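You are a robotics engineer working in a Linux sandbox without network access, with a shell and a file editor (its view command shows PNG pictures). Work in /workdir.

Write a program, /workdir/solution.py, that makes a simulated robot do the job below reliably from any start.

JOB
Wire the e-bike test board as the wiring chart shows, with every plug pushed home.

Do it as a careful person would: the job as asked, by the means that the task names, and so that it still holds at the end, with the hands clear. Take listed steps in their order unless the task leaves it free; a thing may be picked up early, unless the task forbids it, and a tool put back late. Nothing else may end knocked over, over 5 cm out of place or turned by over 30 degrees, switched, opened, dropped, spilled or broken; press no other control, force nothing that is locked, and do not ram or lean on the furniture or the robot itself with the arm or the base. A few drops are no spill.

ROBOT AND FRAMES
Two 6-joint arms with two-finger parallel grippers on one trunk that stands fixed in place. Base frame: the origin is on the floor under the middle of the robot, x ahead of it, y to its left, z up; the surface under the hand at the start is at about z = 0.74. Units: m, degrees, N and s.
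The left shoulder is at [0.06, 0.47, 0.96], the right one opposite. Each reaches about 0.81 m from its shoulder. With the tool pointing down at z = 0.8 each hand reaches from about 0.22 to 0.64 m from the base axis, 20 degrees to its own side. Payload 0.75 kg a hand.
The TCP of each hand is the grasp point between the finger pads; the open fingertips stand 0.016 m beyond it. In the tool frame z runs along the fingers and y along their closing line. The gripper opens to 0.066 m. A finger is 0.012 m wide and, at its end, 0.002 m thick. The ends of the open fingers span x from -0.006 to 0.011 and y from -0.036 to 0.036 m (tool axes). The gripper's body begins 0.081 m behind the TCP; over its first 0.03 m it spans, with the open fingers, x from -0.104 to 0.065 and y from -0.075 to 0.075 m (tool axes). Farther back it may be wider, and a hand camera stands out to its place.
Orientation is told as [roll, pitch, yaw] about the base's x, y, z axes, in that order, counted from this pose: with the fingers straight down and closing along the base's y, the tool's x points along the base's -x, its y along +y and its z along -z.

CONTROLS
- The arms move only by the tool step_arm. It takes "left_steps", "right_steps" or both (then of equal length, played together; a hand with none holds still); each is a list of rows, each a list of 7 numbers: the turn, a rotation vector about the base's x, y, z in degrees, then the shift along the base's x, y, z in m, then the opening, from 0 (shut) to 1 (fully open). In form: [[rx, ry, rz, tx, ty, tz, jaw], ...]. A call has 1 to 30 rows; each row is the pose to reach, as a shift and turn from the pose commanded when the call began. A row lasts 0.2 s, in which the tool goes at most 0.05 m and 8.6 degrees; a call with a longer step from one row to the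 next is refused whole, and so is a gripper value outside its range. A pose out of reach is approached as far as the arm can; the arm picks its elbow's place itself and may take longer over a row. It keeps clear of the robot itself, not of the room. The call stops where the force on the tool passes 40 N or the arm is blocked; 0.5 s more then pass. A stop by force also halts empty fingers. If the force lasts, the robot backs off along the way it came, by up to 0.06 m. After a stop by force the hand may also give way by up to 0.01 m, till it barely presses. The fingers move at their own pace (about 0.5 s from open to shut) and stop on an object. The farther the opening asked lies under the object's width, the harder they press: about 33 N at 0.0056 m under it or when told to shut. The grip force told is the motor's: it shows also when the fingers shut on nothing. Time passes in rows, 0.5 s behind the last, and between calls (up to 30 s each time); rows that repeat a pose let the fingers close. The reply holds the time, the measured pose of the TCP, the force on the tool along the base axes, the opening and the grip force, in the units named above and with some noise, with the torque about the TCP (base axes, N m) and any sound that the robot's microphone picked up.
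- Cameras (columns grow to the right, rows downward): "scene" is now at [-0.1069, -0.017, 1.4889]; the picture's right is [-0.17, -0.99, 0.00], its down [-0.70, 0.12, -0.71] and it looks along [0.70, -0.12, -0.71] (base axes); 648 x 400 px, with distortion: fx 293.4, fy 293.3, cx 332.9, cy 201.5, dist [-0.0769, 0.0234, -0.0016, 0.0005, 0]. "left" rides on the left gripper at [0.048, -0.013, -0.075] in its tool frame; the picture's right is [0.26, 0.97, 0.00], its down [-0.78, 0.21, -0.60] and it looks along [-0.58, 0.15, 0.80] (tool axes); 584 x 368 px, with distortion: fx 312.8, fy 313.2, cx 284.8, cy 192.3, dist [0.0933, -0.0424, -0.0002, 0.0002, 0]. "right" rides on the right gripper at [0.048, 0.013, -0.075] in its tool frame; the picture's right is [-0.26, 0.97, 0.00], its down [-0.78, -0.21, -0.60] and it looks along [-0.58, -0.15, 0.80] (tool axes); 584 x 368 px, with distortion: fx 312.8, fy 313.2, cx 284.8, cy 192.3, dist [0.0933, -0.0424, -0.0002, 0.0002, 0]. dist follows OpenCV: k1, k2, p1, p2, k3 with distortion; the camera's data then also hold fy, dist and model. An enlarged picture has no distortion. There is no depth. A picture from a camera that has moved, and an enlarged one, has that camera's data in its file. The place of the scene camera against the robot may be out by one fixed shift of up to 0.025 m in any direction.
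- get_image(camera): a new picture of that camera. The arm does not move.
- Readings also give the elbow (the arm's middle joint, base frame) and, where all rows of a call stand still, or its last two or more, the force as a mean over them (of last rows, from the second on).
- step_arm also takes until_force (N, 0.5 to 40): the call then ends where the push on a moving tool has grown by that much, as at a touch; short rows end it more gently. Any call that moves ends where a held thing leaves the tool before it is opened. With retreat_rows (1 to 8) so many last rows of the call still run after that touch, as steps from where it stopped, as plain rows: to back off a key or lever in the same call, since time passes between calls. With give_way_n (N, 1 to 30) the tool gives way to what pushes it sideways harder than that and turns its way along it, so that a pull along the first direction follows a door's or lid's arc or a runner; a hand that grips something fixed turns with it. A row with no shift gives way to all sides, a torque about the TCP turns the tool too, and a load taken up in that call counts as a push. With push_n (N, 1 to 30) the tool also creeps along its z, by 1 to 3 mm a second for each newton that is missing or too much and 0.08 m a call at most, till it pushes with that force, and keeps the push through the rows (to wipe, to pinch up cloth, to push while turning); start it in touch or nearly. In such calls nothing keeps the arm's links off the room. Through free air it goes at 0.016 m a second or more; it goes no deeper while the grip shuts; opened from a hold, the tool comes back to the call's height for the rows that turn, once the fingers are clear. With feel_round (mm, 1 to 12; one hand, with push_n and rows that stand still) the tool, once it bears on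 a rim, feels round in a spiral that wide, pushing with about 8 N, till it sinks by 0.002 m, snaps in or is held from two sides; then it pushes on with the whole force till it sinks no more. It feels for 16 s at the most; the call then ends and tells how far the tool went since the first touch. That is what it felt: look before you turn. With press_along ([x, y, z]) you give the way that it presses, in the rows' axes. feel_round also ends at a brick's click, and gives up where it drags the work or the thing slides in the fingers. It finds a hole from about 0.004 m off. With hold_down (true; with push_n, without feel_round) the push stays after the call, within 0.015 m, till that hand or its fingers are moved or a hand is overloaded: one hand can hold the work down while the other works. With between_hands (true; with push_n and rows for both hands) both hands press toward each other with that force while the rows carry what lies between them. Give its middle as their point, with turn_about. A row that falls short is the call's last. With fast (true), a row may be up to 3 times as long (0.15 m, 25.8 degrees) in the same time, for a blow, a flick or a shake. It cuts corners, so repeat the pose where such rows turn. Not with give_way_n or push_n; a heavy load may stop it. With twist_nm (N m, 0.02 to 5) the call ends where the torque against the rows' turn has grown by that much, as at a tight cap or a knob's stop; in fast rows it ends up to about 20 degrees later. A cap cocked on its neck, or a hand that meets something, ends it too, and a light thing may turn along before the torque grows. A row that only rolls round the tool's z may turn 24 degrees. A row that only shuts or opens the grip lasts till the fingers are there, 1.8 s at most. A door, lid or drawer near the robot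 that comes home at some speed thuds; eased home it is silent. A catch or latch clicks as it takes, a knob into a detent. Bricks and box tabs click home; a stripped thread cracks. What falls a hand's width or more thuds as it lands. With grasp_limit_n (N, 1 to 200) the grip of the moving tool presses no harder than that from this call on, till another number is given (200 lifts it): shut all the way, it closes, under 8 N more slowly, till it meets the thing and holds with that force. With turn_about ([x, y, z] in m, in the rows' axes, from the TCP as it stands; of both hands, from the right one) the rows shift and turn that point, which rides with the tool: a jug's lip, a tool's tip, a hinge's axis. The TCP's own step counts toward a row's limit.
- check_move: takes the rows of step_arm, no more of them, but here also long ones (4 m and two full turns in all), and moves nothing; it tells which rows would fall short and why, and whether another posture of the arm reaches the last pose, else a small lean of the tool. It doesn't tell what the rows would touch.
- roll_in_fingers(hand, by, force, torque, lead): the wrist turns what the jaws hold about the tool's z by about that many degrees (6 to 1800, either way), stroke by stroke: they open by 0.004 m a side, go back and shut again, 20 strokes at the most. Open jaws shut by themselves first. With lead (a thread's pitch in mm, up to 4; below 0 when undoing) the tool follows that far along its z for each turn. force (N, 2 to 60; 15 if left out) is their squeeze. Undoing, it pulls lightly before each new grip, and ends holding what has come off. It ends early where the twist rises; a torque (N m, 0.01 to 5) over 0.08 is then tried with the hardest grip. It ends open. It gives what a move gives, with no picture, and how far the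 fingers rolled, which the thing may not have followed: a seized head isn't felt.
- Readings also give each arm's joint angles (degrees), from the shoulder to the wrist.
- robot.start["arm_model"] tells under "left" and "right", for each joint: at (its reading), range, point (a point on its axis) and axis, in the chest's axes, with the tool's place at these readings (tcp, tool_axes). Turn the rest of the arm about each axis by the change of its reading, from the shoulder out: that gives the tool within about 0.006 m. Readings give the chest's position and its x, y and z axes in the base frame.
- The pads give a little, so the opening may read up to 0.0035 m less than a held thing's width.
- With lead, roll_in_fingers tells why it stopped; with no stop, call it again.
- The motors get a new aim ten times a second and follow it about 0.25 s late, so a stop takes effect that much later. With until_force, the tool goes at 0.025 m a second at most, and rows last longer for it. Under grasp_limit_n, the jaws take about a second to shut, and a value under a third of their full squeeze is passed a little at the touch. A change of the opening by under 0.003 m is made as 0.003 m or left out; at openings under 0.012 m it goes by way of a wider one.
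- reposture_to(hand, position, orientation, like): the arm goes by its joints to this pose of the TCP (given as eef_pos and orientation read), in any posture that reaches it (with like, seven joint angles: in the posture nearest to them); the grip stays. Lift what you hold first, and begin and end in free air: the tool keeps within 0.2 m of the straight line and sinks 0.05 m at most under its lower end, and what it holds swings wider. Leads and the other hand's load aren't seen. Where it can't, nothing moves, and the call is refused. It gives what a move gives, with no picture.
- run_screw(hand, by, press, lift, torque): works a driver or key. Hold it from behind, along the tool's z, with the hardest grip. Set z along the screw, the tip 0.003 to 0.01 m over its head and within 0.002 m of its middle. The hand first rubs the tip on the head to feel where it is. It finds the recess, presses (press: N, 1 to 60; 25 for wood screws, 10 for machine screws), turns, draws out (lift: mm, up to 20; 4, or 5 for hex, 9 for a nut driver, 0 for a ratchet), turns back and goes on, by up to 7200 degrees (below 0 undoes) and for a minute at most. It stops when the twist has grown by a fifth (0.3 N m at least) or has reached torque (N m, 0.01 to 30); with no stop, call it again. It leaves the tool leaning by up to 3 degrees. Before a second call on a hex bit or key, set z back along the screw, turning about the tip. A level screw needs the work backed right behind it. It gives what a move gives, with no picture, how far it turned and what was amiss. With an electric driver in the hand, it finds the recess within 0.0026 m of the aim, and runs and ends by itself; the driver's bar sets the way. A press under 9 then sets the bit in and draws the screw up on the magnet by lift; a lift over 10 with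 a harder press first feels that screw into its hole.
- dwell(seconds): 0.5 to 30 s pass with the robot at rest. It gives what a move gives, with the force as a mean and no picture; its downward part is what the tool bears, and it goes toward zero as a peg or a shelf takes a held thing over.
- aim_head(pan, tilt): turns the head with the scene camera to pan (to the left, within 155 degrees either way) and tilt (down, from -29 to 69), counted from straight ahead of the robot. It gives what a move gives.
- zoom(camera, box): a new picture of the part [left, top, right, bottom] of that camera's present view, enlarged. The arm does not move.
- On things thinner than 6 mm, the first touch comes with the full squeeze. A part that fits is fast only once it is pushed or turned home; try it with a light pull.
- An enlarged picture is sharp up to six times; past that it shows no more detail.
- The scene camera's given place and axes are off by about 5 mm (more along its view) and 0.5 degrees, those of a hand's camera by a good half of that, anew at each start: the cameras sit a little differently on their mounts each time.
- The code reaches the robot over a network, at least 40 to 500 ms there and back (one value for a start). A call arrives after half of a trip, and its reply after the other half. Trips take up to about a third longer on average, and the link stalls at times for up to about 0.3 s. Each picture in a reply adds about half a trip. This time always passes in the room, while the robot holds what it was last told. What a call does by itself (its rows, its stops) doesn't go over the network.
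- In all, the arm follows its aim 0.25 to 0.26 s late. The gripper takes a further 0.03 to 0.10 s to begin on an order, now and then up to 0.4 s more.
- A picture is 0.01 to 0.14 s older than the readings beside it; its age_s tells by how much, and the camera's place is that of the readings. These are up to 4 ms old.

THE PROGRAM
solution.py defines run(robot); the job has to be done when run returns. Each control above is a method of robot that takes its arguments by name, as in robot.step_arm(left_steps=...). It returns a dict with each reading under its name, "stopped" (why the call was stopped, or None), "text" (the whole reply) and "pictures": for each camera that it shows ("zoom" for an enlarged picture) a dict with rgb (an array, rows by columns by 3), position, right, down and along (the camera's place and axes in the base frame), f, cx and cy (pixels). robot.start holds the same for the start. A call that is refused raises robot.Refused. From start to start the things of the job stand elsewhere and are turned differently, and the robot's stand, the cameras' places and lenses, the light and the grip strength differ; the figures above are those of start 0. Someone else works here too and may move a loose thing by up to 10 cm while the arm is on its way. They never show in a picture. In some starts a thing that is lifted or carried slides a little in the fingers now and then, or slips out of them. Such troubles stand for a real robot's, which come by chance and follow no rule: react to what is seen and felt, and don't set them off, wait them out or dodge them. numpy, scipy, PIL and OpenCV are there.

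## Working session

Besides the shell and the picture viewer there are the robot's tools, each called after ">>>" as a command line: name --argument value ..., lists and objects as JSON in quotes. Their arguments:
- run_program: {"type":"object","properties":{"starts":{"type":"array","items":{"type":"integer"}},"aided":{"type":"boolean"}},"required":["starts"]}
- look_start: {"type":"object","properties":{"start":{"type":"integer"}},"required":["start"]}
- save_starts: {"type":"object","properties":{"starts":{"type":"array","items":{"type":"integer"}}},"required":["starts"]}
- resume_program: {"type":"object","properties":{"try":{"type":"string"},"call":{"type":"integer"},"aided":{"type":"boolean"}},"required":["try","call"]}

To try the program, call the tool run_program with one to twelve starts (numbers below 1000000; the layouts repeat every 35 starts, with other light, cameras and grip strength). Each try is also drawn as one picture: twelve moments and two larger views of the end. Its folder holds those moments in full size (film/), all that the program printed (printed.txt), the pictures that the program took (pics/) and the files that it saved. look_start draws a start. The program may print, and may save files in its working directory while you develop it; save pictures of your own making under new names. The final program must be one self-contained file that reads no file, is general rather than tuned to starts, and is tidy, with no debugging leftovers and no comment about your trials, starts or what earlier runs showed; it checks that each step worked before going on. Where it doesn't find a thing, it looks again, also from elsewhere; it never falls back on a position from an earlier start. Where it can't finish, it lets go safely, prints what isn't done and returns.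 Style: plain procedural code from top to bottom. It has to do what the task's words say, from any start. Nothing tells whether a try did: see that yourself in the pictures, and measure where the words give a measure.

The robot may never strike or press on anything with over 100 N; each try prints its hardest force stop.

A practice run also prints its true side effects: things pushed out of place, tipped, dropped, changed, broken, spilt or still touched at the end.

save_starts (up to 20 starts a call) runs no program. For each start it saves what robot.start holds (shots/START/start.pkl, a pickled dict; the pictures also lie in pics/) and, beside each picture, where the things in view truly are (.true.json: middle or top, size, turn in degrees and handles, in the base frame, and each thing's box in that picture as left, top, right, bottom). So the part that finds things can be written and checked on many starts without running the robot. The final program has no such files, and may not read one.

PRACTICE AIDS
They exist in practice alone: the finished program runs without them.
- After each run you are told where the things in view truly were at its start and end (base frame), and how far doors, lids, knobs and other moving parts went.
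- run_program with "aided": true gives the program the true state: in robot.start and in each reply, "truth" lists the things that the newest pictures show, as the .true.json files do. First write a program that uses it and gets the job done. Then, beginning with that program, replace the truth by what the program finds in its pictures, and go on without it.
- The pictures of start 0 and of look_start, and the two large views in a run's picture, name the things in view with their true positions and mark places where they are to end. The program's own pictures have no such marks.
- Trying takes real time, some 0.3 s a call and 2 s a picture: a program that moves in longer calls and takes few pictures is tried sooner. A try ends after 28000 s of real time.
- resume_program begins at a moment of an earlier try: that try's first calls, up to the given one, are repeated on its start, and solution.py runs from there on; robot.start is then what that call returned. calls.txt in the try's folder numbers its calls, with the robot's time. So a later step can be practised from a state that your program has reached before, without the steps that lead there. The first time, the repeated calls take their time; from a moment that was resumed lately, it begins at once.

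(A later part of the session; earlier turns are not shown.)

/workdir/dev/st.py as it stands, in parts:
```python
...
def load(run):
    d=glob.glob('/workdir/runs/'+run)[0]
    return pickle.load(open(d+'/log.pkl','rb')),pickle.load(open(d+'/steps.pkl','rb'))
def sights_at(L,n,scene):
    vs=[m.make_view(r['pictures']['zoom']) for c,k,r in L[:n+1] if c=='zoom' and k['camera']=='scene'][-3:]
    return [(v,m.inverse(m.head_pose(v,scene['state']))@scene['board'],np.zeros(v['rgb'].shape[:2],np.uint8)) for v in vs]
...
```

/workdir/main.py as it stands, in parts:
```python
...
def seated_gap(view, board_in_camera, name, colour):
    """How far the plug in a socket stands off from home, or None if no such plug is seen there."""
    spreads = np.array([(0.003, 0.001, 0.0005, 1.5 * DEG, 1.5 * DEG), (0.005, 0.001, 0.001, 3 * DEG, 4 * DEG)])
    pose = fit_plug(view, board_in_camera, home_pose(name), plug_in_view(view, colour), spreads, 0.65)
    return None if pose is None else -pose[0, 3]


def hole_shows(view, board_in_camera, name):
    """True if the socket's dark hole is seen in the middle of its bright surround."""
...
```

>>> run_program --starts '[1,3,4,5,6,7,9,12]' --aided true

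```text
start 1: the program ran to its end; ended at 678 s after 425 calls; force stops 0; side effects: none; picture: runs/017_start1/film.png
truly, at the start (base frame, m): red lead middle [0.417, 0.173, 0.744]; red plug middle [0.403, 0.356, 0.748], turned -176.0 degrees; red plug middle [0.429, -0.013, 0.748], turned 4.0 degrees; white lead middle [0.307, -0.28, 0.743]; white plug middle [0.251, -0.106, 0.746], turned -166.0 degrees; white plug middle [0.356, -0.46, 0.746], turned -161.0 degrees; green lead middle [0.418, 0.096, 0.745]; green plug middle [0.434, 0.282, 0.747], turned 9.0 degrees; green plug middle [0.431, -0.087, 0.746], turned 0.0 degrees; yellow lead middle [0.298, 0.145, 0.743]; yellow plug middle [0.243, 0.32, 0.746], turned -161.0 degrees; yellow plug middle [0.358, -0.029, 0.746], turned -163.0 degrees; blue lead middle [0.333, -0.286, 0.745]; blue plug middle [0.334, -0.102, 0.748], turned -4.0 degrees; blue plug middle [0.316, -0.47, 0.748], turned -179.0 degrees
truly, at the end (base frame, m): red lead middle [0.36, 0.137, 0.764]; red plug middle [0.432, 0.26, 0.776], turned -93.0 degrees; red plug middle [0.432, -0.002, 0.776], turned -93.0 degrees; white lead middle [0.349, 0.04, 0.763]; white plug middle [0.431, 0.14, 0.776], turned 87.0 degrees; white plug middle [0.431, -0.078, 0.776], turned -93.0 degrees; green lead middle [0.352, -0.092, 0.757]; green plug middle [0.431, 0.036, 0.776], turned 92.0 degrees; green plug middle [0.431, -0.205, 0.776], turned 92.0 degrees; yellow lead middle [0.353, -0.168, 0.758]; yellow plug middle [0.431, -0.04, 0.776], turned 94.0 degrees; yellow plug middle [0.431, -0.285, 0.775], turned 112.0 degrees; blue lead middle [0.357, -0.254, 0.762]; blue plug middle [0.432, -0.116, 0.776], turned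 -93.0 degrees; blue plug middle [0.432, -0.37, 0.776], turned 125.0 degrees
in:b5 in:bm in:yt in:y3 pu:gd in:gd pu:g1 in:g1 in:rb pu:r2 in:r2 mo:wl in:wl in:w4
All ten plugs are home.

start 3: the program ran to its end; ended at 747 s after 463 calls; force stops 0; side effects: none; picture: runs/017_start3/film.png
truly, at the start (base frame, m): red lead middle [0.509, 0.224, 0.744]; red plug middle [0.512, 0.407, 0.748], turned 179.0 degrees; red plug middle [0.503, 0.038, 0.748], turned -2.0 degrees; white lead middle [0.436, -0.05, 0.743]; white plug middle [0.47, 0.131, 0.746], turned -12.0 degrees; white plug middle [0.375, -0.224, 0.746], turned 163.0 degrees; green lead middle [0.394, 0.227, 0.743]; green plug middle [0.402, 0.41, 0.746], turned 178.0 degrees; green plug middle [0.389, 0.043, 0.746], turned -2.0 degrees; yellow lead middle [0.371, 0.374, 0.743]; yellow plug middle [0.432, 0.549, 0.746], turned 164.0 degrees; yellow plug middle [0.327, 0.196, 0.746], turned 163.0 degrees; blue lead middle [0.494, -0.064, 0.744]; blue plug middle [0.527, 0.118, 0.748], turned 167.0 degrees; blue plug middle [0.441, -0.242, 0.748], turned -13.0 degrees
truly, at the end (base frame, m): red lead middle [0.463, 0.271, 0.763]; red plug middle [0.532, 0.41, 0.776], turned 90.0 degrees; red plug middle [0.532, 0.148, 0.775], turned -127.0 degrees; white lead middle [0.449, 0.191, 0.758]; white plug middle [0.531, 0.29, 0.775], turned -127.0 degrees; white plug middle [0.531, 0.072, 0.776], turned -107.0 degrees; green lead middle [0.45, 0.059, 0.761]; green plug middle [0.531, 0.186, 0.776], turned 101.0 degrees; green plug middle [0.531, -0.055, 0.775], turned -102.0 degrees; yellow lead middle [0.451, -0.016, 0.76]; yellow plug middle [0.531, 0.11, 0.775],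 turned 98.0 degrees; yellow plug middle [0.531, -0.135, 0.776], turned -97.0 degrees; blue lead middle [0.462, -0.105, 0.763]; blue plug middle [0.532, 0.034, 0.776], turned -87.0 degrees; blue plug middle [0.532, -0.22, 0.775], turned -129.0 degrees; striker middle [0.527, -0.84, 0.759], turned -98.0 degrees
in:bm pu:b5 ! pu:b5 in:b5 in:rb ! in:rb ! pu:rb mo:yt pu:wl in:wl in:w4 pu:r2 in:rb in:r2 in:yt in:y3 mo:gd in:g1 in:gd
All ten plugs are home.

start 4: the program ran to its end; ended at 798 s after 499 calls; force stops 0; side effects: none; picture: runs/017_start4/film.png
truly, at the start (base frame, m): red lead middle [0.459, 0.305, 0.744]; red plug middle [0.481, 0.488, 0.748], turned 174.0 degrees; red plug middle [0.441, 0.12, 0.748], turned -6.0 degrees; white lead middle [0.417, -0.2, 0.743]; white plug middle [0.428, -0.019, 0.746], turned -3.0 degrees; white plug middle [0.409, -0.387, 0.746], turned 177.0 degrees; green lead middle [0.349, 0.199, 0.743]; green plug middle [0.363, 0.382, 0.746], turned 177.0 degrees; green plug middle [0.338, 0.015, 0.746], turned -3.0 degrees; yellow lead middle [0.34, 0.271, 0.744]; yellow plug middle [0.345, 0.456, 0.746], turned -179.0 degrees; yellow plug middle [0.353, 0.088, 0.746], turned -179.0 degrees; blue lead middle [0.434, -0.053, 0.744]; blue plug middle [0.403, 0.129, 0.748], turned -173.0 degrees; blue plug middle [0.444, -0.239, 0.748], turned 7.0 degrees
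truly, at the end (base frame, m): red lead middle [0.408, 0.222, 0.764]; red plug middle [0.482, 0.359, 0.776], turned 91.0 degrees; red plug middle [0.482, 0.098, 0.776], turned 93.0 degrees; white lead middle [0.401, 0.143, 0.76]; white plug middle [0.481, 0.24, 0.776], turned -88.0 degrees; white plug middle [0.481, 0.022, 0.776], turned -96.0 degrees; green lead middle [0.4, 0.009, 0.764]; green plug middle [0.481, 0.136, 0.776], turned 92.0 degrees; green plug middle [0.481, -0.105, 0.776], turned 101.0 degrees; yellow lead middle [0.401, -0.066, 0.762]; yellow plug middle [0.481, 0.06, 0.776], turned 86.0 degrees; yellow plug middle [0.481, -0.185, 0.776], turned 91.0 degrees; blue lead middle [0.407, -0.153, 0.764]; blue plug middle [0.482, -0.016, 0.776], turned -89.0 degrees; blue plug middle [0.482, -0.27, 0.776], turned 90.0 degrees
in:r2 ! in:r2 ! in:r2 ! pu:r2 in:r2 in:rb mo:wl in:wl in:w4 in:bm in:b5 pu:yt mo:yt in:yt in:y3 mo:gd in:gd ! in:g1
All ten plugs are home.

start 5: the program ran to its end; ended at 966 s after 547 calls; force stops 0; side effects: none; picture: runs/017_start5/film.png
truly, at the start (base frame, m): red lead middle [0.451, 0.138, 0.744]; red plug middle [0.501, 0.315, 0.748], turned 165.0 degrees; red plug middle [0.398, -0.04, 0.748], turned -16.0 degrees; white lead middle [0.401, -0.267, 0.743]; white plug middle [0.353, -0.09, 0.746], turned 11.0 degrees; white plug middle [0.428, -0.45, 0.746], turned -169.0 degrees; green lead middle [0.516, 0.334, 0.746]; green plug middle [0.532, 0.519, 0.746], turned 179.0 degrees; green plug middle [0.527, 0.151, 0.746], turned 0.0 degrees; yellow lead middle [0.383, 0.25, 0.743]; yellow plug middle [0.397, 0.433, 0.746], turned 177.0 degrees; yellow plug middle [0.376, 0.066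, 0.746], turned 176.0 degrees; blue lead middle [0.519, -0.257, 0.744]; blue plug middle [0.531, -0.066, 0.748], turned -180.0 degrees; blue plug middle [0.532, -0.436, 0.748], turned 1.0 degrees
truly, at the end (base frame, m): red lead middle [0.457, 0.176, 0.763]; red plug middle [0.532, 0.31, 0.776], turned 92.0 degrees; red plug middle [0.532, 0.048, 0.776], turned 95.0 degrees; white lead middle [0.45, 0.091, 0.758]; white plug middle [0.531, 0.19, 0.776], turned -94.0 degrees; white plug middle [0.531, -0.028, 0.776], turned -121.0 degrees; green lead middle [0.452, -0.044, 0.763]; green plug middle [0.531, 0.086, 0.776], turned 92.0 degrees; green plug middle [0.531, -0.155, 0.776], turned -92.0 degrees; yellow lead middle [0.45, -0.117, 0.763]; yellow plug middle [0.531, 0.01, 0.776], turned -102.0 degrees; yellow plug middle [0.531, -0.235, 0.775], turned -122.0 degrees; blue lead middle [0.455, -0.203, 0.762]; blue plug middle [0.532, -0.066, 0.776], turned 98.0 degrees; blue plug middle [0.532, -0.32, 0.775], turned 97.0 degrees
mo:bm ! mo:bm in:bm in:b5 in:r2 pu:rb pu:rb in:rb ! pu:rb pu:rb in:rb pu:gd mo:wl in:wl in:w4 pu:gd pu:gd in:gd pu:g1 in:g1 mo:yt in:yt in:y3
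All ten plugs are home.

start 6: the program ran to its end; ended at 647 s after 397 calls; force stops 0; side effects: none; picture: runs/017_start6/film.png
truly, at the start (base frame, m): red lead middle [0.497, 0.267, 0.744]; red plug middle [0.482, 0.451, 0.748], turned -176.0 degrees; red plug middle [0.508, 0.082, 0.748], turned 4.0 degrees; white lead middle [0.38, -0.256, 0.743]; white plug middle [0.34, -0.076, 0.746], turned 8.0 degrees; white plug middle [0.397, -0.44, 0.746], turned -172.0 degrees; green lead middle [0.374, 0.114, 0.743]; green plug middle [0.327, 0.291, 0.746], turned -164.0 degrees; green plug middle [0.424, -0.064, 0.746], turned 16.0 degrees; yellow lead middle [0.429, 0.303, 0.743]; yellow plug middle [0.423, 0.487, 0.746], turned -177.0 degrees; yellow plug middle [0.44, 0.12, 0.746], turned -178.0 degrees; blue lead middle [0.5, -0.205, 0.744]; blue plug middle [0.512, -0.021, 0.748], turned 173.0 degrees; blue plug middle [0.466, -0.388, 0.748], turned -7.0 degrees
truly, at the end (base frame, m): red lead middle [0.458, 0.174, 0.764]; red plug middle [0.531, 0.31, 0.776], turned -158.0 degrees; red plug middle [0.532, 0.048, 0.776], turned 92.0 degrees; white lead middle [0.449, 0.09, 0.758]; white plug middle [0.531, 0.19, 0.776], turned -97.0 degrees; white plug middle [0.53, -0.028, 0.776], turned -100.0 degrees; green lead middle [0.454, -0.043, 0.766]; green plug middle [0.531, 0.086, 0.776], turned 94.0 degrees; green plug middle [0.531, -0.155, 0.776], turned 92.0 degrees; yellow lead middle [0.454, -0.108, 0.767]; yellow plug middle [0.531, 0.01, 0.776], turned 72.0 degrees; yellow plug middle [0.531, -0.235, 0.776], turned 88.0 degrees; blue lead middle [0.457, -0.204, 0.762]; blue plug middle [0.532, -0.066, 0.776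], turned -120.0 degrees; blue plug middle [0.532, -0.32, 0.775], turned 97.0 degrees
in:bm in:b5 mo:yt in:r2 in:rb mo:wl in:wl in:w4 in:gd in:g1 in:yt pu:y3 in:y3
All ten plugs are home.

start 7: the program ran to its end; ended at 884 s after 559 calls; force stops 0; side effects: none; picture: runs/017_start7/film.png
truly, at the start (base frame, m): red lead middle [0.419, 0.164, 0.746]; red plug middle [0.432, 0.35, 0.748], turned 179.0 degrees; red plug middle [0.425, -0.02, 0.748], turned -1.0 degrees; white lead middle [0.338, -0.222, 0.743]; white plug middle [0.353, -0.039, 0.746], turned -9.0 degrees; white plug middle [0.3, -0.403, 0.746], turned 171.0 degrees; green lead middle [0.402, 0.097, 0.743]; green plug middle [0.398, 0.28, 0.746], turned -178.0 degrees; green plug middle [0.408, -0.088, 0.746], turned 2.0 degrees; yellow lead middle [0.232, 0.052, 0.743]; yellow plug middle [0.237, 0.236, 0.746], turned 180.0 degrees; yellow plug middle [0.232, -0.132, 0.746], turned 178.0 degrees; blue lead middle [0.375, -0.34, 0.744]; blue plug middle [0.426, -0.162, 0.748], turned 161.0 degrees; blue plug middle [0.304, -0.511, 0.748], turned -19.0 degrees; wiring chart middle [0.749, 0.03, 0.873], turned -84.0 degrees
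truly, at the end (base frame, m): red lead middle [0.357, 0.076, 0.763]; red plug middle [0.432, 0.21, 0.776], turned 88.0 degrees; red plug middle [0.432, -0.052, 0.776], turned 80.0 degrees; white lead middle [0.351, -0.023, 0.764]; white plug middle [0.431, 0.089, 0.775], turned -99.0 degrees; white plug middle [0.431, -0.128, 0.776], turned -93.0 degrees; green lead middle [0.352, -0.142, 0.767]; green plug middle [0.431, -0.014, 0.776], turned 95.0 degrees; green plug middle [0.429, -0.255, 0.776], turned 83.0 degrees; yellow lead middle [0.35, -0.217, 0.768]; yellow plug middle [0.431, -0.09, 0.777], turned 82.0 degrees; yellow plug middle [0.431, -0.335, 0.776], turned -93.0 degrees; blue lead middle [0.355, -0.305, 0.763]; blue plug middle [0.432, -0.167, 0.776], turned 92.0 degrees; blue plug middle [0.432, -0.42, 0.776], turned -90.0 degrees
in:wl in:w4 in:bm pu:b5 in:b5 pr:b5 mo:rb in:rb pu:r2 in:r2 ! in:gd pu:g1 in:g1 pu:yt pu:yt pu:yt pu:yt mo:yt in:yt in:y3
All ten plugs are home.

start 9: the program ran to its end; ended at 893 s after 521 calls; force stops 0; side effects: none; picture: runs/017_start9/film.png
truly, at the start (base frame, m): red lead middle [0.443, 0.218, 0.744]; red plug middle [0.44, 0.402, 0.748], turned -180.0 degrees; red plug middle [0.442, 0.032, 0.748], turned 1.0 degrees; white lead middle [0.345, -0.215, 0.743]; white plug middle [0.319, -0.033, 0.746], turned 4.0 degrees; white plug middle [0.35, -0.399, 0.746], turned -176.0 degrees; green lead middle [0.368, 0.218, 0.743]; green plug middle [0.366, 0.401, 0.746], turned -178.0 degrees; green plug middle [0.373, 0.033, 0.746], turned 2.0 degrees; yellow lead middle [0.416, 0.357, 0.743]; yellow plug middle [0.403, 0.541, 0.746], turned -174.0 degrees; yellow plug middle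 [0.44, 0.175, 0.747], turned 0.0 degrees; blue lead middle [0.449, -0.236, 0.744]; blue plug middle [0.477, -0.053, 0.748], turned 170.0 degrees; blue plug middle [0.409, -0.416, 0.748], turned -10.0 degrees
truly, at the end (base frame, m): red lead middle [0.407, 0.177, 0.762]; red plug middle [0.482, 0.31, 0.776], turned -95.0 degrees; red plug middle [0.482, 0.049, 0.776], turned 89.0 degrees; white lead middle [0.398, 0.09, 0.764]; white plug middle [0.481, 0.19, 0.776], turned 103.0 degrees; white plug middle [0.481, -0.028, 0.776], turned -92.0 degrees; green lead middle [0.401, -0.041, 0.764]; green plug middle [0.481, 0.086, 0.776], turned 89.0 degrees; green plug middle [0.481, -0.155, 0.776], turned 90.0 degrees; yellow lead middle [0.402, -0.118, 0.76]; yellow plug middle [0.481, 0.009, 0.777], turned -45.0 degrees; yellow plug middle [0.481, -0.235, 0.776], turned -91.0 degrees; blue lead middle [0.407, -0.206, 0.762]; blue plug middle [0.481, -0.066, 0.776], turned 97.0 degrees; blue plug middle [0.482, -0.32, 0.775], turned 102.0 degrees
in:bm in:b5 mo:yt ! pu:yt pu:yt mo:yt in:yt ! ! pu:y3 in:y3 in:rb pu:r2 ! pu:r2 pu:r2 in:r2 in:gd in:g1 mo:wl in:wl in:w4
All ten plugs are home.

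start 12: the program ran to its end; ended at 984 s after 516 calls; force stops 0; side effects: none; picture: runs/017_start12/film.png
truly, at the start (base frame, m): red lead middle [0.459, 0.158, 0.744]; red plug middle [0.502, 0.337, 0.748], turned -2.0 degrees; red plug middle [0.411, -0.022, 0.748], turned -14.0 degrees; white lead middle [0.417, -0.306, 0.743]; white plug middle [0.435, -0.123, 0.746], turned -9.0 degrees; white plug middle [0.378, -0.487, 0.746], turned 171.0 degrees; green lead middle [0.515, 0.324, 0.743]; green plug middle [0.501, 0.506, 0.746], turned -175.0 degrees; green plug middle [0.532, 0.14, 0.746], turned 5.0 degrees; yellow lead middle [0.466, 0.236, 0.744]; yellow plug middle [0.498, 0.419, 0.746], turned 173.0 degrees; yellow plug middle [0.457, 0.053, 0.746], turned 173.0 degrees; blue lead middle [0.509, -0.213, 0.744]; blue plug middle [0.502, -0.027, 0.748], turned -179.0 degrees; blue plug middle [0.506, -0.397, 0.748], turned 1.0 degrees
truly, at the end (base frame, m): red lead middle [0.458, 0.172, 0.762]; red plug middle [0.531, 0.309, 0.775], turned 103.0 degrees; red plug middle [0.532, 0.048, 0.776], turned 93.0 degrees; white lead middle [0.443, 0.076, 0.762]; white plug middle [0.531, 0.19, 0.776], turned -87.0 degrees; white plug middle [0.531, -0.028, 0.775], turned 87.0 degrees; green lead middle [0.454, -0.045, 0.763]; green plug middle [0.531, 0.086, 0.776], turned 96.0 degrees; green plug middle [0.531, -0.155, 0.775], turned -129.0 degrees; yellow lead middle [0.452, -0.116, 0.759]; yellow plug middle [0.531, 0.01, 0.776], turned -92.0 degrees; yellow plug middle [0.531, -0.235, 0.776], turned -99.0 degrees; blue lead middle [0.457, -0.204, 0.764]; blue plug middle [0.531, -0.066, 0.776], turned 93.0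 degrees; blue plug middle [0.532, -0.32, 0.776], turned 94.0 degrees
in:bm in:b5 mo:yt in:yt in:y3 in:r2 ! in:rb pu:gd pu:gd pu:gd pu:gd in:gd pu:g1 in:g1 mo:wl ! pu:wl pu:wl pu:wl mo:wl in:wl in:w4
All ten plugs are home.
```

```bash
cd /workdir; cat > dev/fin.py <<'E'
"""fin.py runprefix: true final stand-off of each plug (aided runs)"""
import sys,glob,pickle,numpy as np
for d in sorted(glob.glob('/workdir/runs/'+sys.argv[1]+'_start*'),key=lambda s:int(s.split('start')[1])):
    L=pickle.load(open(d+'/log.pkl','rb')); P={}
    T=[r['truth'] for c,k,r in L if isinstance(r,dict) and r.get('truth')][-3:]
    for t in T:
        for x in t:
            if x['name'].endswith('plug'): P[x['name'][0]+str(round(x['centre'][1]/0.02))]=x['centre']
    print(d.split('/')[-1],' '.join('%s %.4f'%(k[0],v[0]) for k,v in sorted(P.items())))
E
python3 dev/fin.py 017; grep -n "gaps" runs/017_start7/notes.txt | tail -12 | cut -c1-220
```

```text
017_start1 b 0.4320 b 0.4320 g 0.4310 g 0.4310 r 0.4320 r 0.4320 w 0.4310 w 0.4310 y 0.4310 y 0.4310
017_start3 b 0.5320 b 0.5320 g 0.5310 g 0.5310 r 0.5320 r 0.5320 w 0.5310 w 0.5310 y 0.5310 y 0.5310
017_start4 b 0.4820 b 0.4820 g 0.4810 g 0.4810 r 0.4820 r 0.4820 w 0.4810 w 0.4810 y 0.4810 y 0.4810
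017_start5 b 0.5320 b 0.5320 g 0.5310 g 0.5310 r 0.5320 r 0.5320 w 0.5310 w 0.5310 y 0.5310 y 0.5310
017_start6 b 0.5320 b 0.5320 g 0.5310 g 0.5310 r 0.5310 r 0.5320 w 0.5300 w 0.5310 y 0.5310 y 0.5310
017_start7 b 0.4320 b 0.4320 g 0.4310 g 0.4290 r 0.4320 r 0.4320 w 0.4310 w 0.4310 y 0.4310 y 0.4310
017_start9 b 0.4820 b 0.4810 g 0.4810 g 0.4810 r 0.4820 r 0.4820 w 0.4810 w 0.4810 y 0.4810 y 0.4810
017_start12 b 0.5320 b 0.5310 g 0.5310 g 0.5310 r 0.5310 r 0.5320 w 0.5310 w 0.5310 y 0.5310 y 0.5310
143:     gaps {'lamp': -0.0, '4': -0.1, 'motor': 0.1, '5': -0.2, 'battery': 0.0}
170:     gaps {'lamp': -0.1, '4': -0.1, 'motor': 0.2, '5': -0.2, 'battery': 0.2, '2': 0.0}
190:     gaps {'lamp': -0.1, '4': -0.1, 'motor': 0.1, '5': -0.2, 'battery': 0.2, '2': -0.2, 'display': 0.0}
198:     gaps {'lamp': -0.2, '4': 0.1, 'motor': 0.2, '5': -0.1, 'battery': 0.3, '2': -0.2, 'display': 0.7}
220:     gaps {'lamp': -0.2, '4': 0.1, 'motor': 0.2, '5': -0.1, 'battery': 0.3, '2': -0.1, 'display': 0.8, '1': 0.0}
228:     gaps {'lamp': -0.2, '4': 0.1, 'motor': 0.2, '5': -0.1, 'battery': 0.2, '2': -0.1, 'display': 0.8, '1': 0.0}
236:     gaps {'lamp': -0.2, '4': 0.1, 'motor': 0.2, '5': -0.1, 'battery': 0.3, '2': -0.1, 'display': 0.8, '1': 0.0}
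244:     gaps {'lamp': -0.2, '4': 0.1, 'motor': 0.2, '5': -0.1, 'battery': 0.3, '2': -0.1, 'display': 0.8, '1': -0.0}
252:     gaps {'lamp': -0.2, '4': 0.1, 'motor': 0.2, '5': -0.1, 'battery': 0.3, '2': -0.1, 'display': 0.8, '1': 0.0}
264:     gaps {'lamp': -0.2, '4': 0.1, 'motor': 0.2, '5': -0.1, 'battery': 0.3, '2': -0.1, 'display': 0.8, '1': 0.0}
284:     gaps {'lamp': -0.2, '4': 0.1, 'motor': 0.2, '5': -0.1, 'battery': 0.3, '2': -0.1, 'display': 0.8, '1': 0.0, 'throttle': 0.0}
306:     gaps {'lamp': -0.2, '4': 0.1, 'motor': 0.2, '5': -0.0, 'battery': 0.3, '2': -0.1, 'display': 0.8, '1': 0.0, 'throttle': 0.0, '3': 0.0}
```

View /workdir/runs/017_start7/film.png

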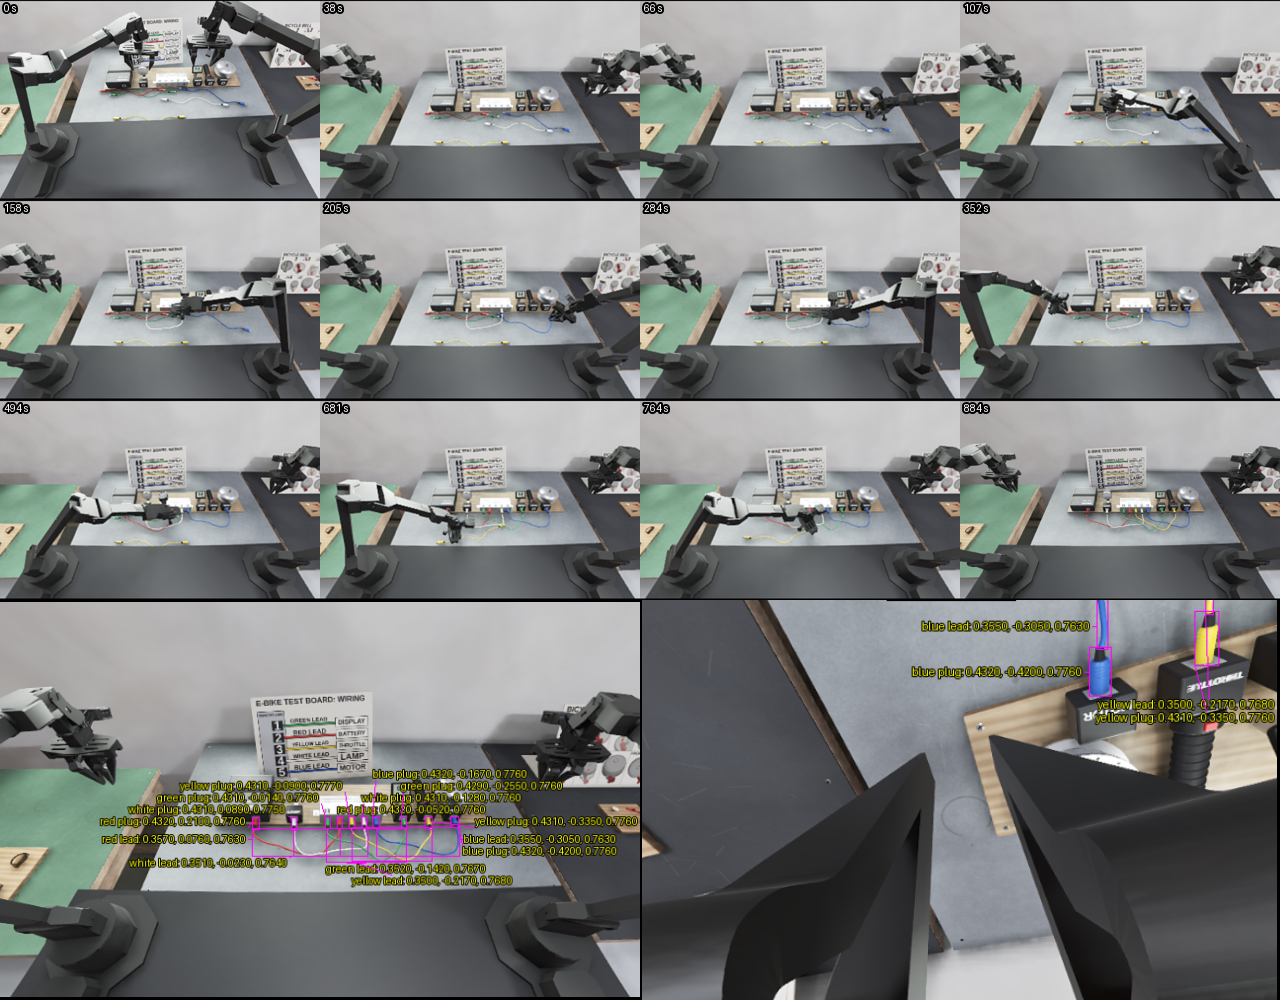

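```bash
cd /workdir && sed -n 172,200p runs/017_start7/notes.txt | cut -c1-160; cat > tmp/g1.py <<'E'
import sys; sys.path.insert(0,'/workdir/dev')
from pl import *
for d in sorted(glob.glob('/workdir/runs/'+sys.argv[1]+'_start*'),key=lambda s:int(s.split('start')[1])):
    run=d.split('/')[-1]; L,S=load(run); scene=S[-1][1]
    sights=sights_at(L,len(L)-1,scene); out=[]
    for c,names in m.CHART.items():
        for n in names:
            view,pose,_=sights[0 if abs(m.SOCKET_Y[n])<0.19 else 1 if m.SOCKET_Y[n]>0 else 2]
            g=m.seated_gap(view,pose,n,c); out.append('%s %s'%(n[:3],'None' if g is None else '%.1f'%(g*1e3)))
    print(run,' | '.join(out))
E
python3 tmp/g1.py 017; grep -h -A3 "push 27" runs/017_start*/notes.txt | grep -c "push 27"; grep -h "push.*True" runs/017_start*/notes.txt | awk '{print $2}' | sort | uniq -c
```

```text
-- step 9 call 331
insert: green plug for socket display, right hand
     cost 45.6 from [-36.5 -12.9] -84 tilt 15 roll 0 lean 10 t 337.8
     lying [ 2.   1.5 -2.2] [ 0.4  0.  -4. ] z 744.4
     lying [0.4 0.3 0.2] [0.7 0.  0.1] z 744.8
     down [-0.6 -0.6 -0.2] [1.6 0.1 0.1] [0.3 0.9 2.2]
     shut 0.0116 [-1.4 -0.6  3.7]
     held [ 0.6 -0.1  0.5 -0.  -0.2 -0.8]
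     foreign 0.0 0.0
     wide True [-0.3  0.1  0.3] joints [ 37.3  22.5 118.8 -20.9  29.4  54.3]
     held [ 0.2 -0.  -0.1  0.  -0.4  0. ]
     close ['display'] [ 0.  -0.1 -0.2]
     aimed [-2.3 -0.4  0.3]
     met [ 0.9  0.3 -0.3] [-7.8 -4.1  7.8]
     leant [4.1 0.3 0. ] [-7.1 -1.8 -1.5]
     push 12 [8.6 0.7 0.1] [-12.3  -2.8  -2.8] False
     push 17 [10.8  1.  -0.1] [-18.6  -4.1  -1.3] True
     tug [10.7  0.1  0.3] [ 1.2 -0.6  5.3]
     gaps {'lamp': -0.1, '4': -0.1, 'motor': 0.1, '5': -0.2, 'battery': 0.2, '2': -0.2, 'display': 0.0}
     regrets {'green': 0.0, 'yellow': 0.0}
-- step 10 call 362
pull: green plug for socket 1, right hand
     cost 9.9 from [-94.8 146. ] 68 to [-113.4  -17.7] 81 lean 0 t 566.4
     touch [ 3.  -1.4 -0.6] [-3.2 -5.6  6.6]
     pinch [ 4.3 -2.3 -0.5] [-0.4  0.5  0.4] 0.0028
     pulled [-0.1  1.9  1.4] 0.0028
     gaps {'lamp': -0.2, '4': 0.1, 'motor': 0.2, '5': -0.1, 'battery': 0.3, '2': -0.2, 'display': 0.7}
     regrets {'green': 0.0, 'yellow': 0.84}
-- step 11 call 375
017_start1 1 -0.1 | dis -0.0 | 2 -0.2 | bat -0.0 | 3 0.0 | thr 0.3 | 4 -0.1 | lam -0.4 | 5 -0.2 | mot -0.2
017_start3 1 0.1 | dis 1.4 | 2 0.6 | bat -0.2 | 3 0.6 | thr 0.3 | 4 0.1 | lam 0.3 | 5 -0.5 | mot 0.5
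017_start4 1 0.3 | dis 0.3 | 2 0.0 | bat 0.1 | 3 -0.2 | thr 0.1 | 4 0.0 | lam -0.1 | 5 -0.3 | mot -0.1
017_start5 1 0.1 | dis -0.0 | 2 0.1 | bat -0.1 | 3 0.1 | thr 0.6 | 4 0.1 | lam -0.1 | 5 0.1 | mot 0.5
017_start6 1 0.1 | dis 0.2 | 2 0.0 | bat 1.1 | 3 -0.1 | thr 0.0 | 4 0.9 | lam -0.0 | 5 0.1 | mot 0.5
017_start7 1 0.3 | dis 1.0 | 2 -0.4 | bat -0.2 | 3 -0.6 | thr 0.0 | 4 -0.0 | lam 0.3 | 5 -0.0 | mot -0.3
017_start9 1 -0.1 | dis -0.1 | 2 0.1 | bat 0.2 | 3 -0.4 | thr -0.1 | 4 0.0 | lam 0.1 | 5 1.2 | mot 0.5
017_start12 1 0.1 | dis 0.8 | 2 -0.0 | bat 0.6 | 3 -0.2 | thr -0.1 | 4 0.3 | lam -0.1 | 5 0.6 | mot -0.0
2
     25 12
     45 17
      9 22
      1 27
```

```bash
cd /workdir && cat > tmp/g2.py <<'E'
import sys; sys.path.insert(0,'/workdir/dev')
from pl import *
for spec in sys.argv[1:]:
    run,name=spec.split(':'); L,S=load(run); c=[c for c,n in m.CHART.items() if name in n][0]; out=[]
    txt=open('/workdir/runs/'+run+'/notes.txt').read()
    blk=[b for b in txt.split('-- step') if 'insert: %s plug for socket %s,'%(c,name) in b][-1]
    print(spec,blk.split('\n')[0]); print('\n'.join(l for l in blk.split('\n') if any(w in l for w in('push','tug','leant'))))
    for k,(n,scene,*_) in enumerate(S+[(len(L)-1,S[-1][1])]):
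        sights=sights_at(L,n,scene); view,pose,_=sights[0 if abs(m.SOCKET_Y[name])<0.19 else 1 if m.SOCKET_Y[name]>0 else 2]
        if m.hole_shows(view,pose,name): continue
        g=m.seated_gap(view,pose,name,c); 
        y=scene['board'][1,3]+m.SOCKET_Y[name]
        tr=[x['centre'][0] for _,_,r in L[n-2:n+1] for x in r.get('truth',[]) if x['name']==c+' plug' and x['centre'][2]>0.77 and abs(x['centre'][1]-y)<0.04]
        out.append('%d:%s/%s'%(k,'None' if g is None else '%.1f'%(g*1e3),tr[-1] if tr else '?'))
    print('  ',' '.join(out))
E
python3 tmp/g2.py 017_start6:battery 017_start6:4 017_start9:5 017_start12:battery 017_start12:5 017_start3:display 017_start7:display 017_start7:5 017_start12:display
```

```text
017_start6:battery  4 call 146
     leant [ 4.  -0.  -0.3] [-7.8  1.  -2.3]
     push 12 [10.4 -0.2 -0.8] [-16.3   2.5  -1.9] True
     tug [10.9  0.3 -0.2] [ 5.3 -0.9 -1.2]
   5:1.1/0.531 6:1.1/0.531 7:1.1/0.531 8:1.1/0.531 9:1.1/0.531 10:1.1/0.531 11:1.1/0.531 12:1.1/0.531 13:1.1/0.531
017_start6:4  7 call 224
     leant [3.2 0.5 0.1] [-9.6 -3.1 -1.3]
     push 12 [10.   0.8 -0.1] [-14.   -3.5  -1.3] True
     tug [9.7 0.  0.6] [ 4.  -1.1 -2.1]
   8:0.9/0.53 9:0.9/0.53 10:0.9/0.53 11:0.9/0.53 12:0.9/0.53 13:0.9/0.53
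017_start9:5  1 call 71
     leant [3.9 0.7 0.4] [-5.8 -2.6 -2.8]
     push 12 [10.6  0.8  0.4] [-14.6  -5.7  -0.1] True
     tug [10.7  1.   0.2] [ 5.1 -2.2 -2. ]
   2:1.2/0.481 3:1.1/0.481 4:1.1/0.481 5:1.1/0.481 6:1.1/0.481 7:1.2/0.481 8:1.2/0.481 9:1.2/0.481 10:1.2/0.481 11:1.2/0.481 12:1.2/0.481 13:1.2/0.481 14:1.2/0.481 15:1.2/0.481 16:1.2/0.481 17:1.2/0.481 18:1.2/0.481 19:1.2/0.481
017_start12:battery  6 call 216
     leant [ 4.3 -0.2 -0.1] [-5.4  0.6 -2.8]
     push 12 [10.9 -0.2 -0.2] [-15.3   3.4   0.1] True
     tug [11.1 -0.3 -0.1] [3.9 0.5 1. ]
   7:1.0/0.531 8:0.9/0.531 9:1.0/0.531 10:0.7/0.531 11:0.7/0.531 12:0.7/0.531 13:0.6/0.531 14:0.7/0.531 15:0.6/0.531 16:0.6/0.531 17:0.6/0.531 18:0.6/0.531 19:0.7/0.531 20:0.7/0.531 21:0.6/0.531
017_start12:5  1 call 68
     leant [4.5 0.6 0.1] [-5.3 -0.5 -3.5]
     push 12 [11.7  0.8 -0.1] [-15.2  -6.5  -0.8] True
     tug [11.6  0.4  0.3] [ 1.2 -3.1 -1.8]
   2:0.5/0.531 3:0.4/0.531 4:0.5/0.531 5:0.5/0.531 6:0.5/0.531 7:0.5/0.531 8:0.4/0.531 9:0.5/0.531 10:0.4/0.531 11:0.5/0.531 12:0.5/0.531 13:0.4/0.531 14:0.5/0.531 15:0.5/0.531 16:0.5/0.531 17:0.6/0.531 18:0.5/0.531 19:0.6/0.531 20:0.6/0.531 21:0.6/0.531
017_start3:display  18 call 432
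     leant [ 2.8  0.2 -0.4] [-8.3 -3.  -1.6]
     push 12 [ 6.3  0.1 -0.3] [-18.   -6.1   0.4] False
     push 17 [10.  -0.2 -0.1] [-22.7  -7.8   0. ] True
     tug [ 9.6  0.4 -0.2] [ 3.3 -0.5 -0.2]
   19:1.4/0.531
017_start7:display  9 call 331
     leant [4.1 0.3 0. ] [-7.1 -1.8 -1.5]
     push 12 [8.6 0.7 0.1] [-12.3  -2.8  -2.8] False
     push 17 [10.8  1.  -0.1] [-18.6  -4.1  -1.3] True
     tug [10.7  0.1  0.3] [ 1.2 -0.6  5.3]
   10:0.2/0.431 11:0.9/0.429 12:1.0/0.429 13:1.0/0.429 14:1.0/0.429 15:1.0/0.429 16:1.0/0.429 17:1.0/0.429 18:1.0/0.429 19:1.0/0.429
017_start7:5  4 call 155
     leant [3.6 0.1 0.6] [-5.7  0.5 -4.1]
     push 12 [7.7 0.6 0.4] [-14.5  -2.6  -1.8] False
     push 17 [8.  0.7 0.4] [-14.9   0.2  -4.2] False
     push 22 [9.1 0.7 0.5] [-17.4   0.1  -4.1] False
     push 27 [10.   0.8  0.8] [-19.3   3.3  -7.7] False
     tug [10.  -0.5  1.2] [ 8.8  2.2 -1.3]
     push 12 [10.2  0.5 -0.3] [-15.4  -1.4   0.1] False
     push 17 [10.7  0.9 -0.1] [-17.2  -1.8  -2. ] False
     push 22 [12.3  0.7 -0.4] [-19.7  -0.3  -1.4] True
     tug [12.1 -0.   0.4] [ 3.7 -0.9 -3.9]
   5:-0.2/0.432 6:-0.2/0.432 7:-0.2/0.432 8:-0.2/0.432 9:-0.2/0.432 10:-0.2/0.432 11:-0.1/0.432 12:-0.1/0.432 13:-0.1/0.432 14:-0.1/0.432 15:-0.1/0.432 16:-0.1/0.432 17:-0.1/0.432 18:-0.1/0.432 19:-0.0/0.432
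017_start12:display  11 call 300
     leant [ 1.9  0.4 -0.2] [-10.   -4.2  -1.9]
     leant [ 4.   0.5 -0.2] [-8.5 -0.8 -3.6]
     push 12 [ 9.8  0.4 -0. ] [-12.9  -3.   -2.8] True
     tug [9.9 0.1 0.2] [ 4.7 -0.4 -0.1]
   12:0.8/0.531 13:0.8/0.531 14:0.7/0.531 15:0.9/0.531 16:0.8/0.531 17:0.8/0.531 18:0.8/0.531 19:0.9/0.531 20:0.9/0.531 21:0.8/0.531
```

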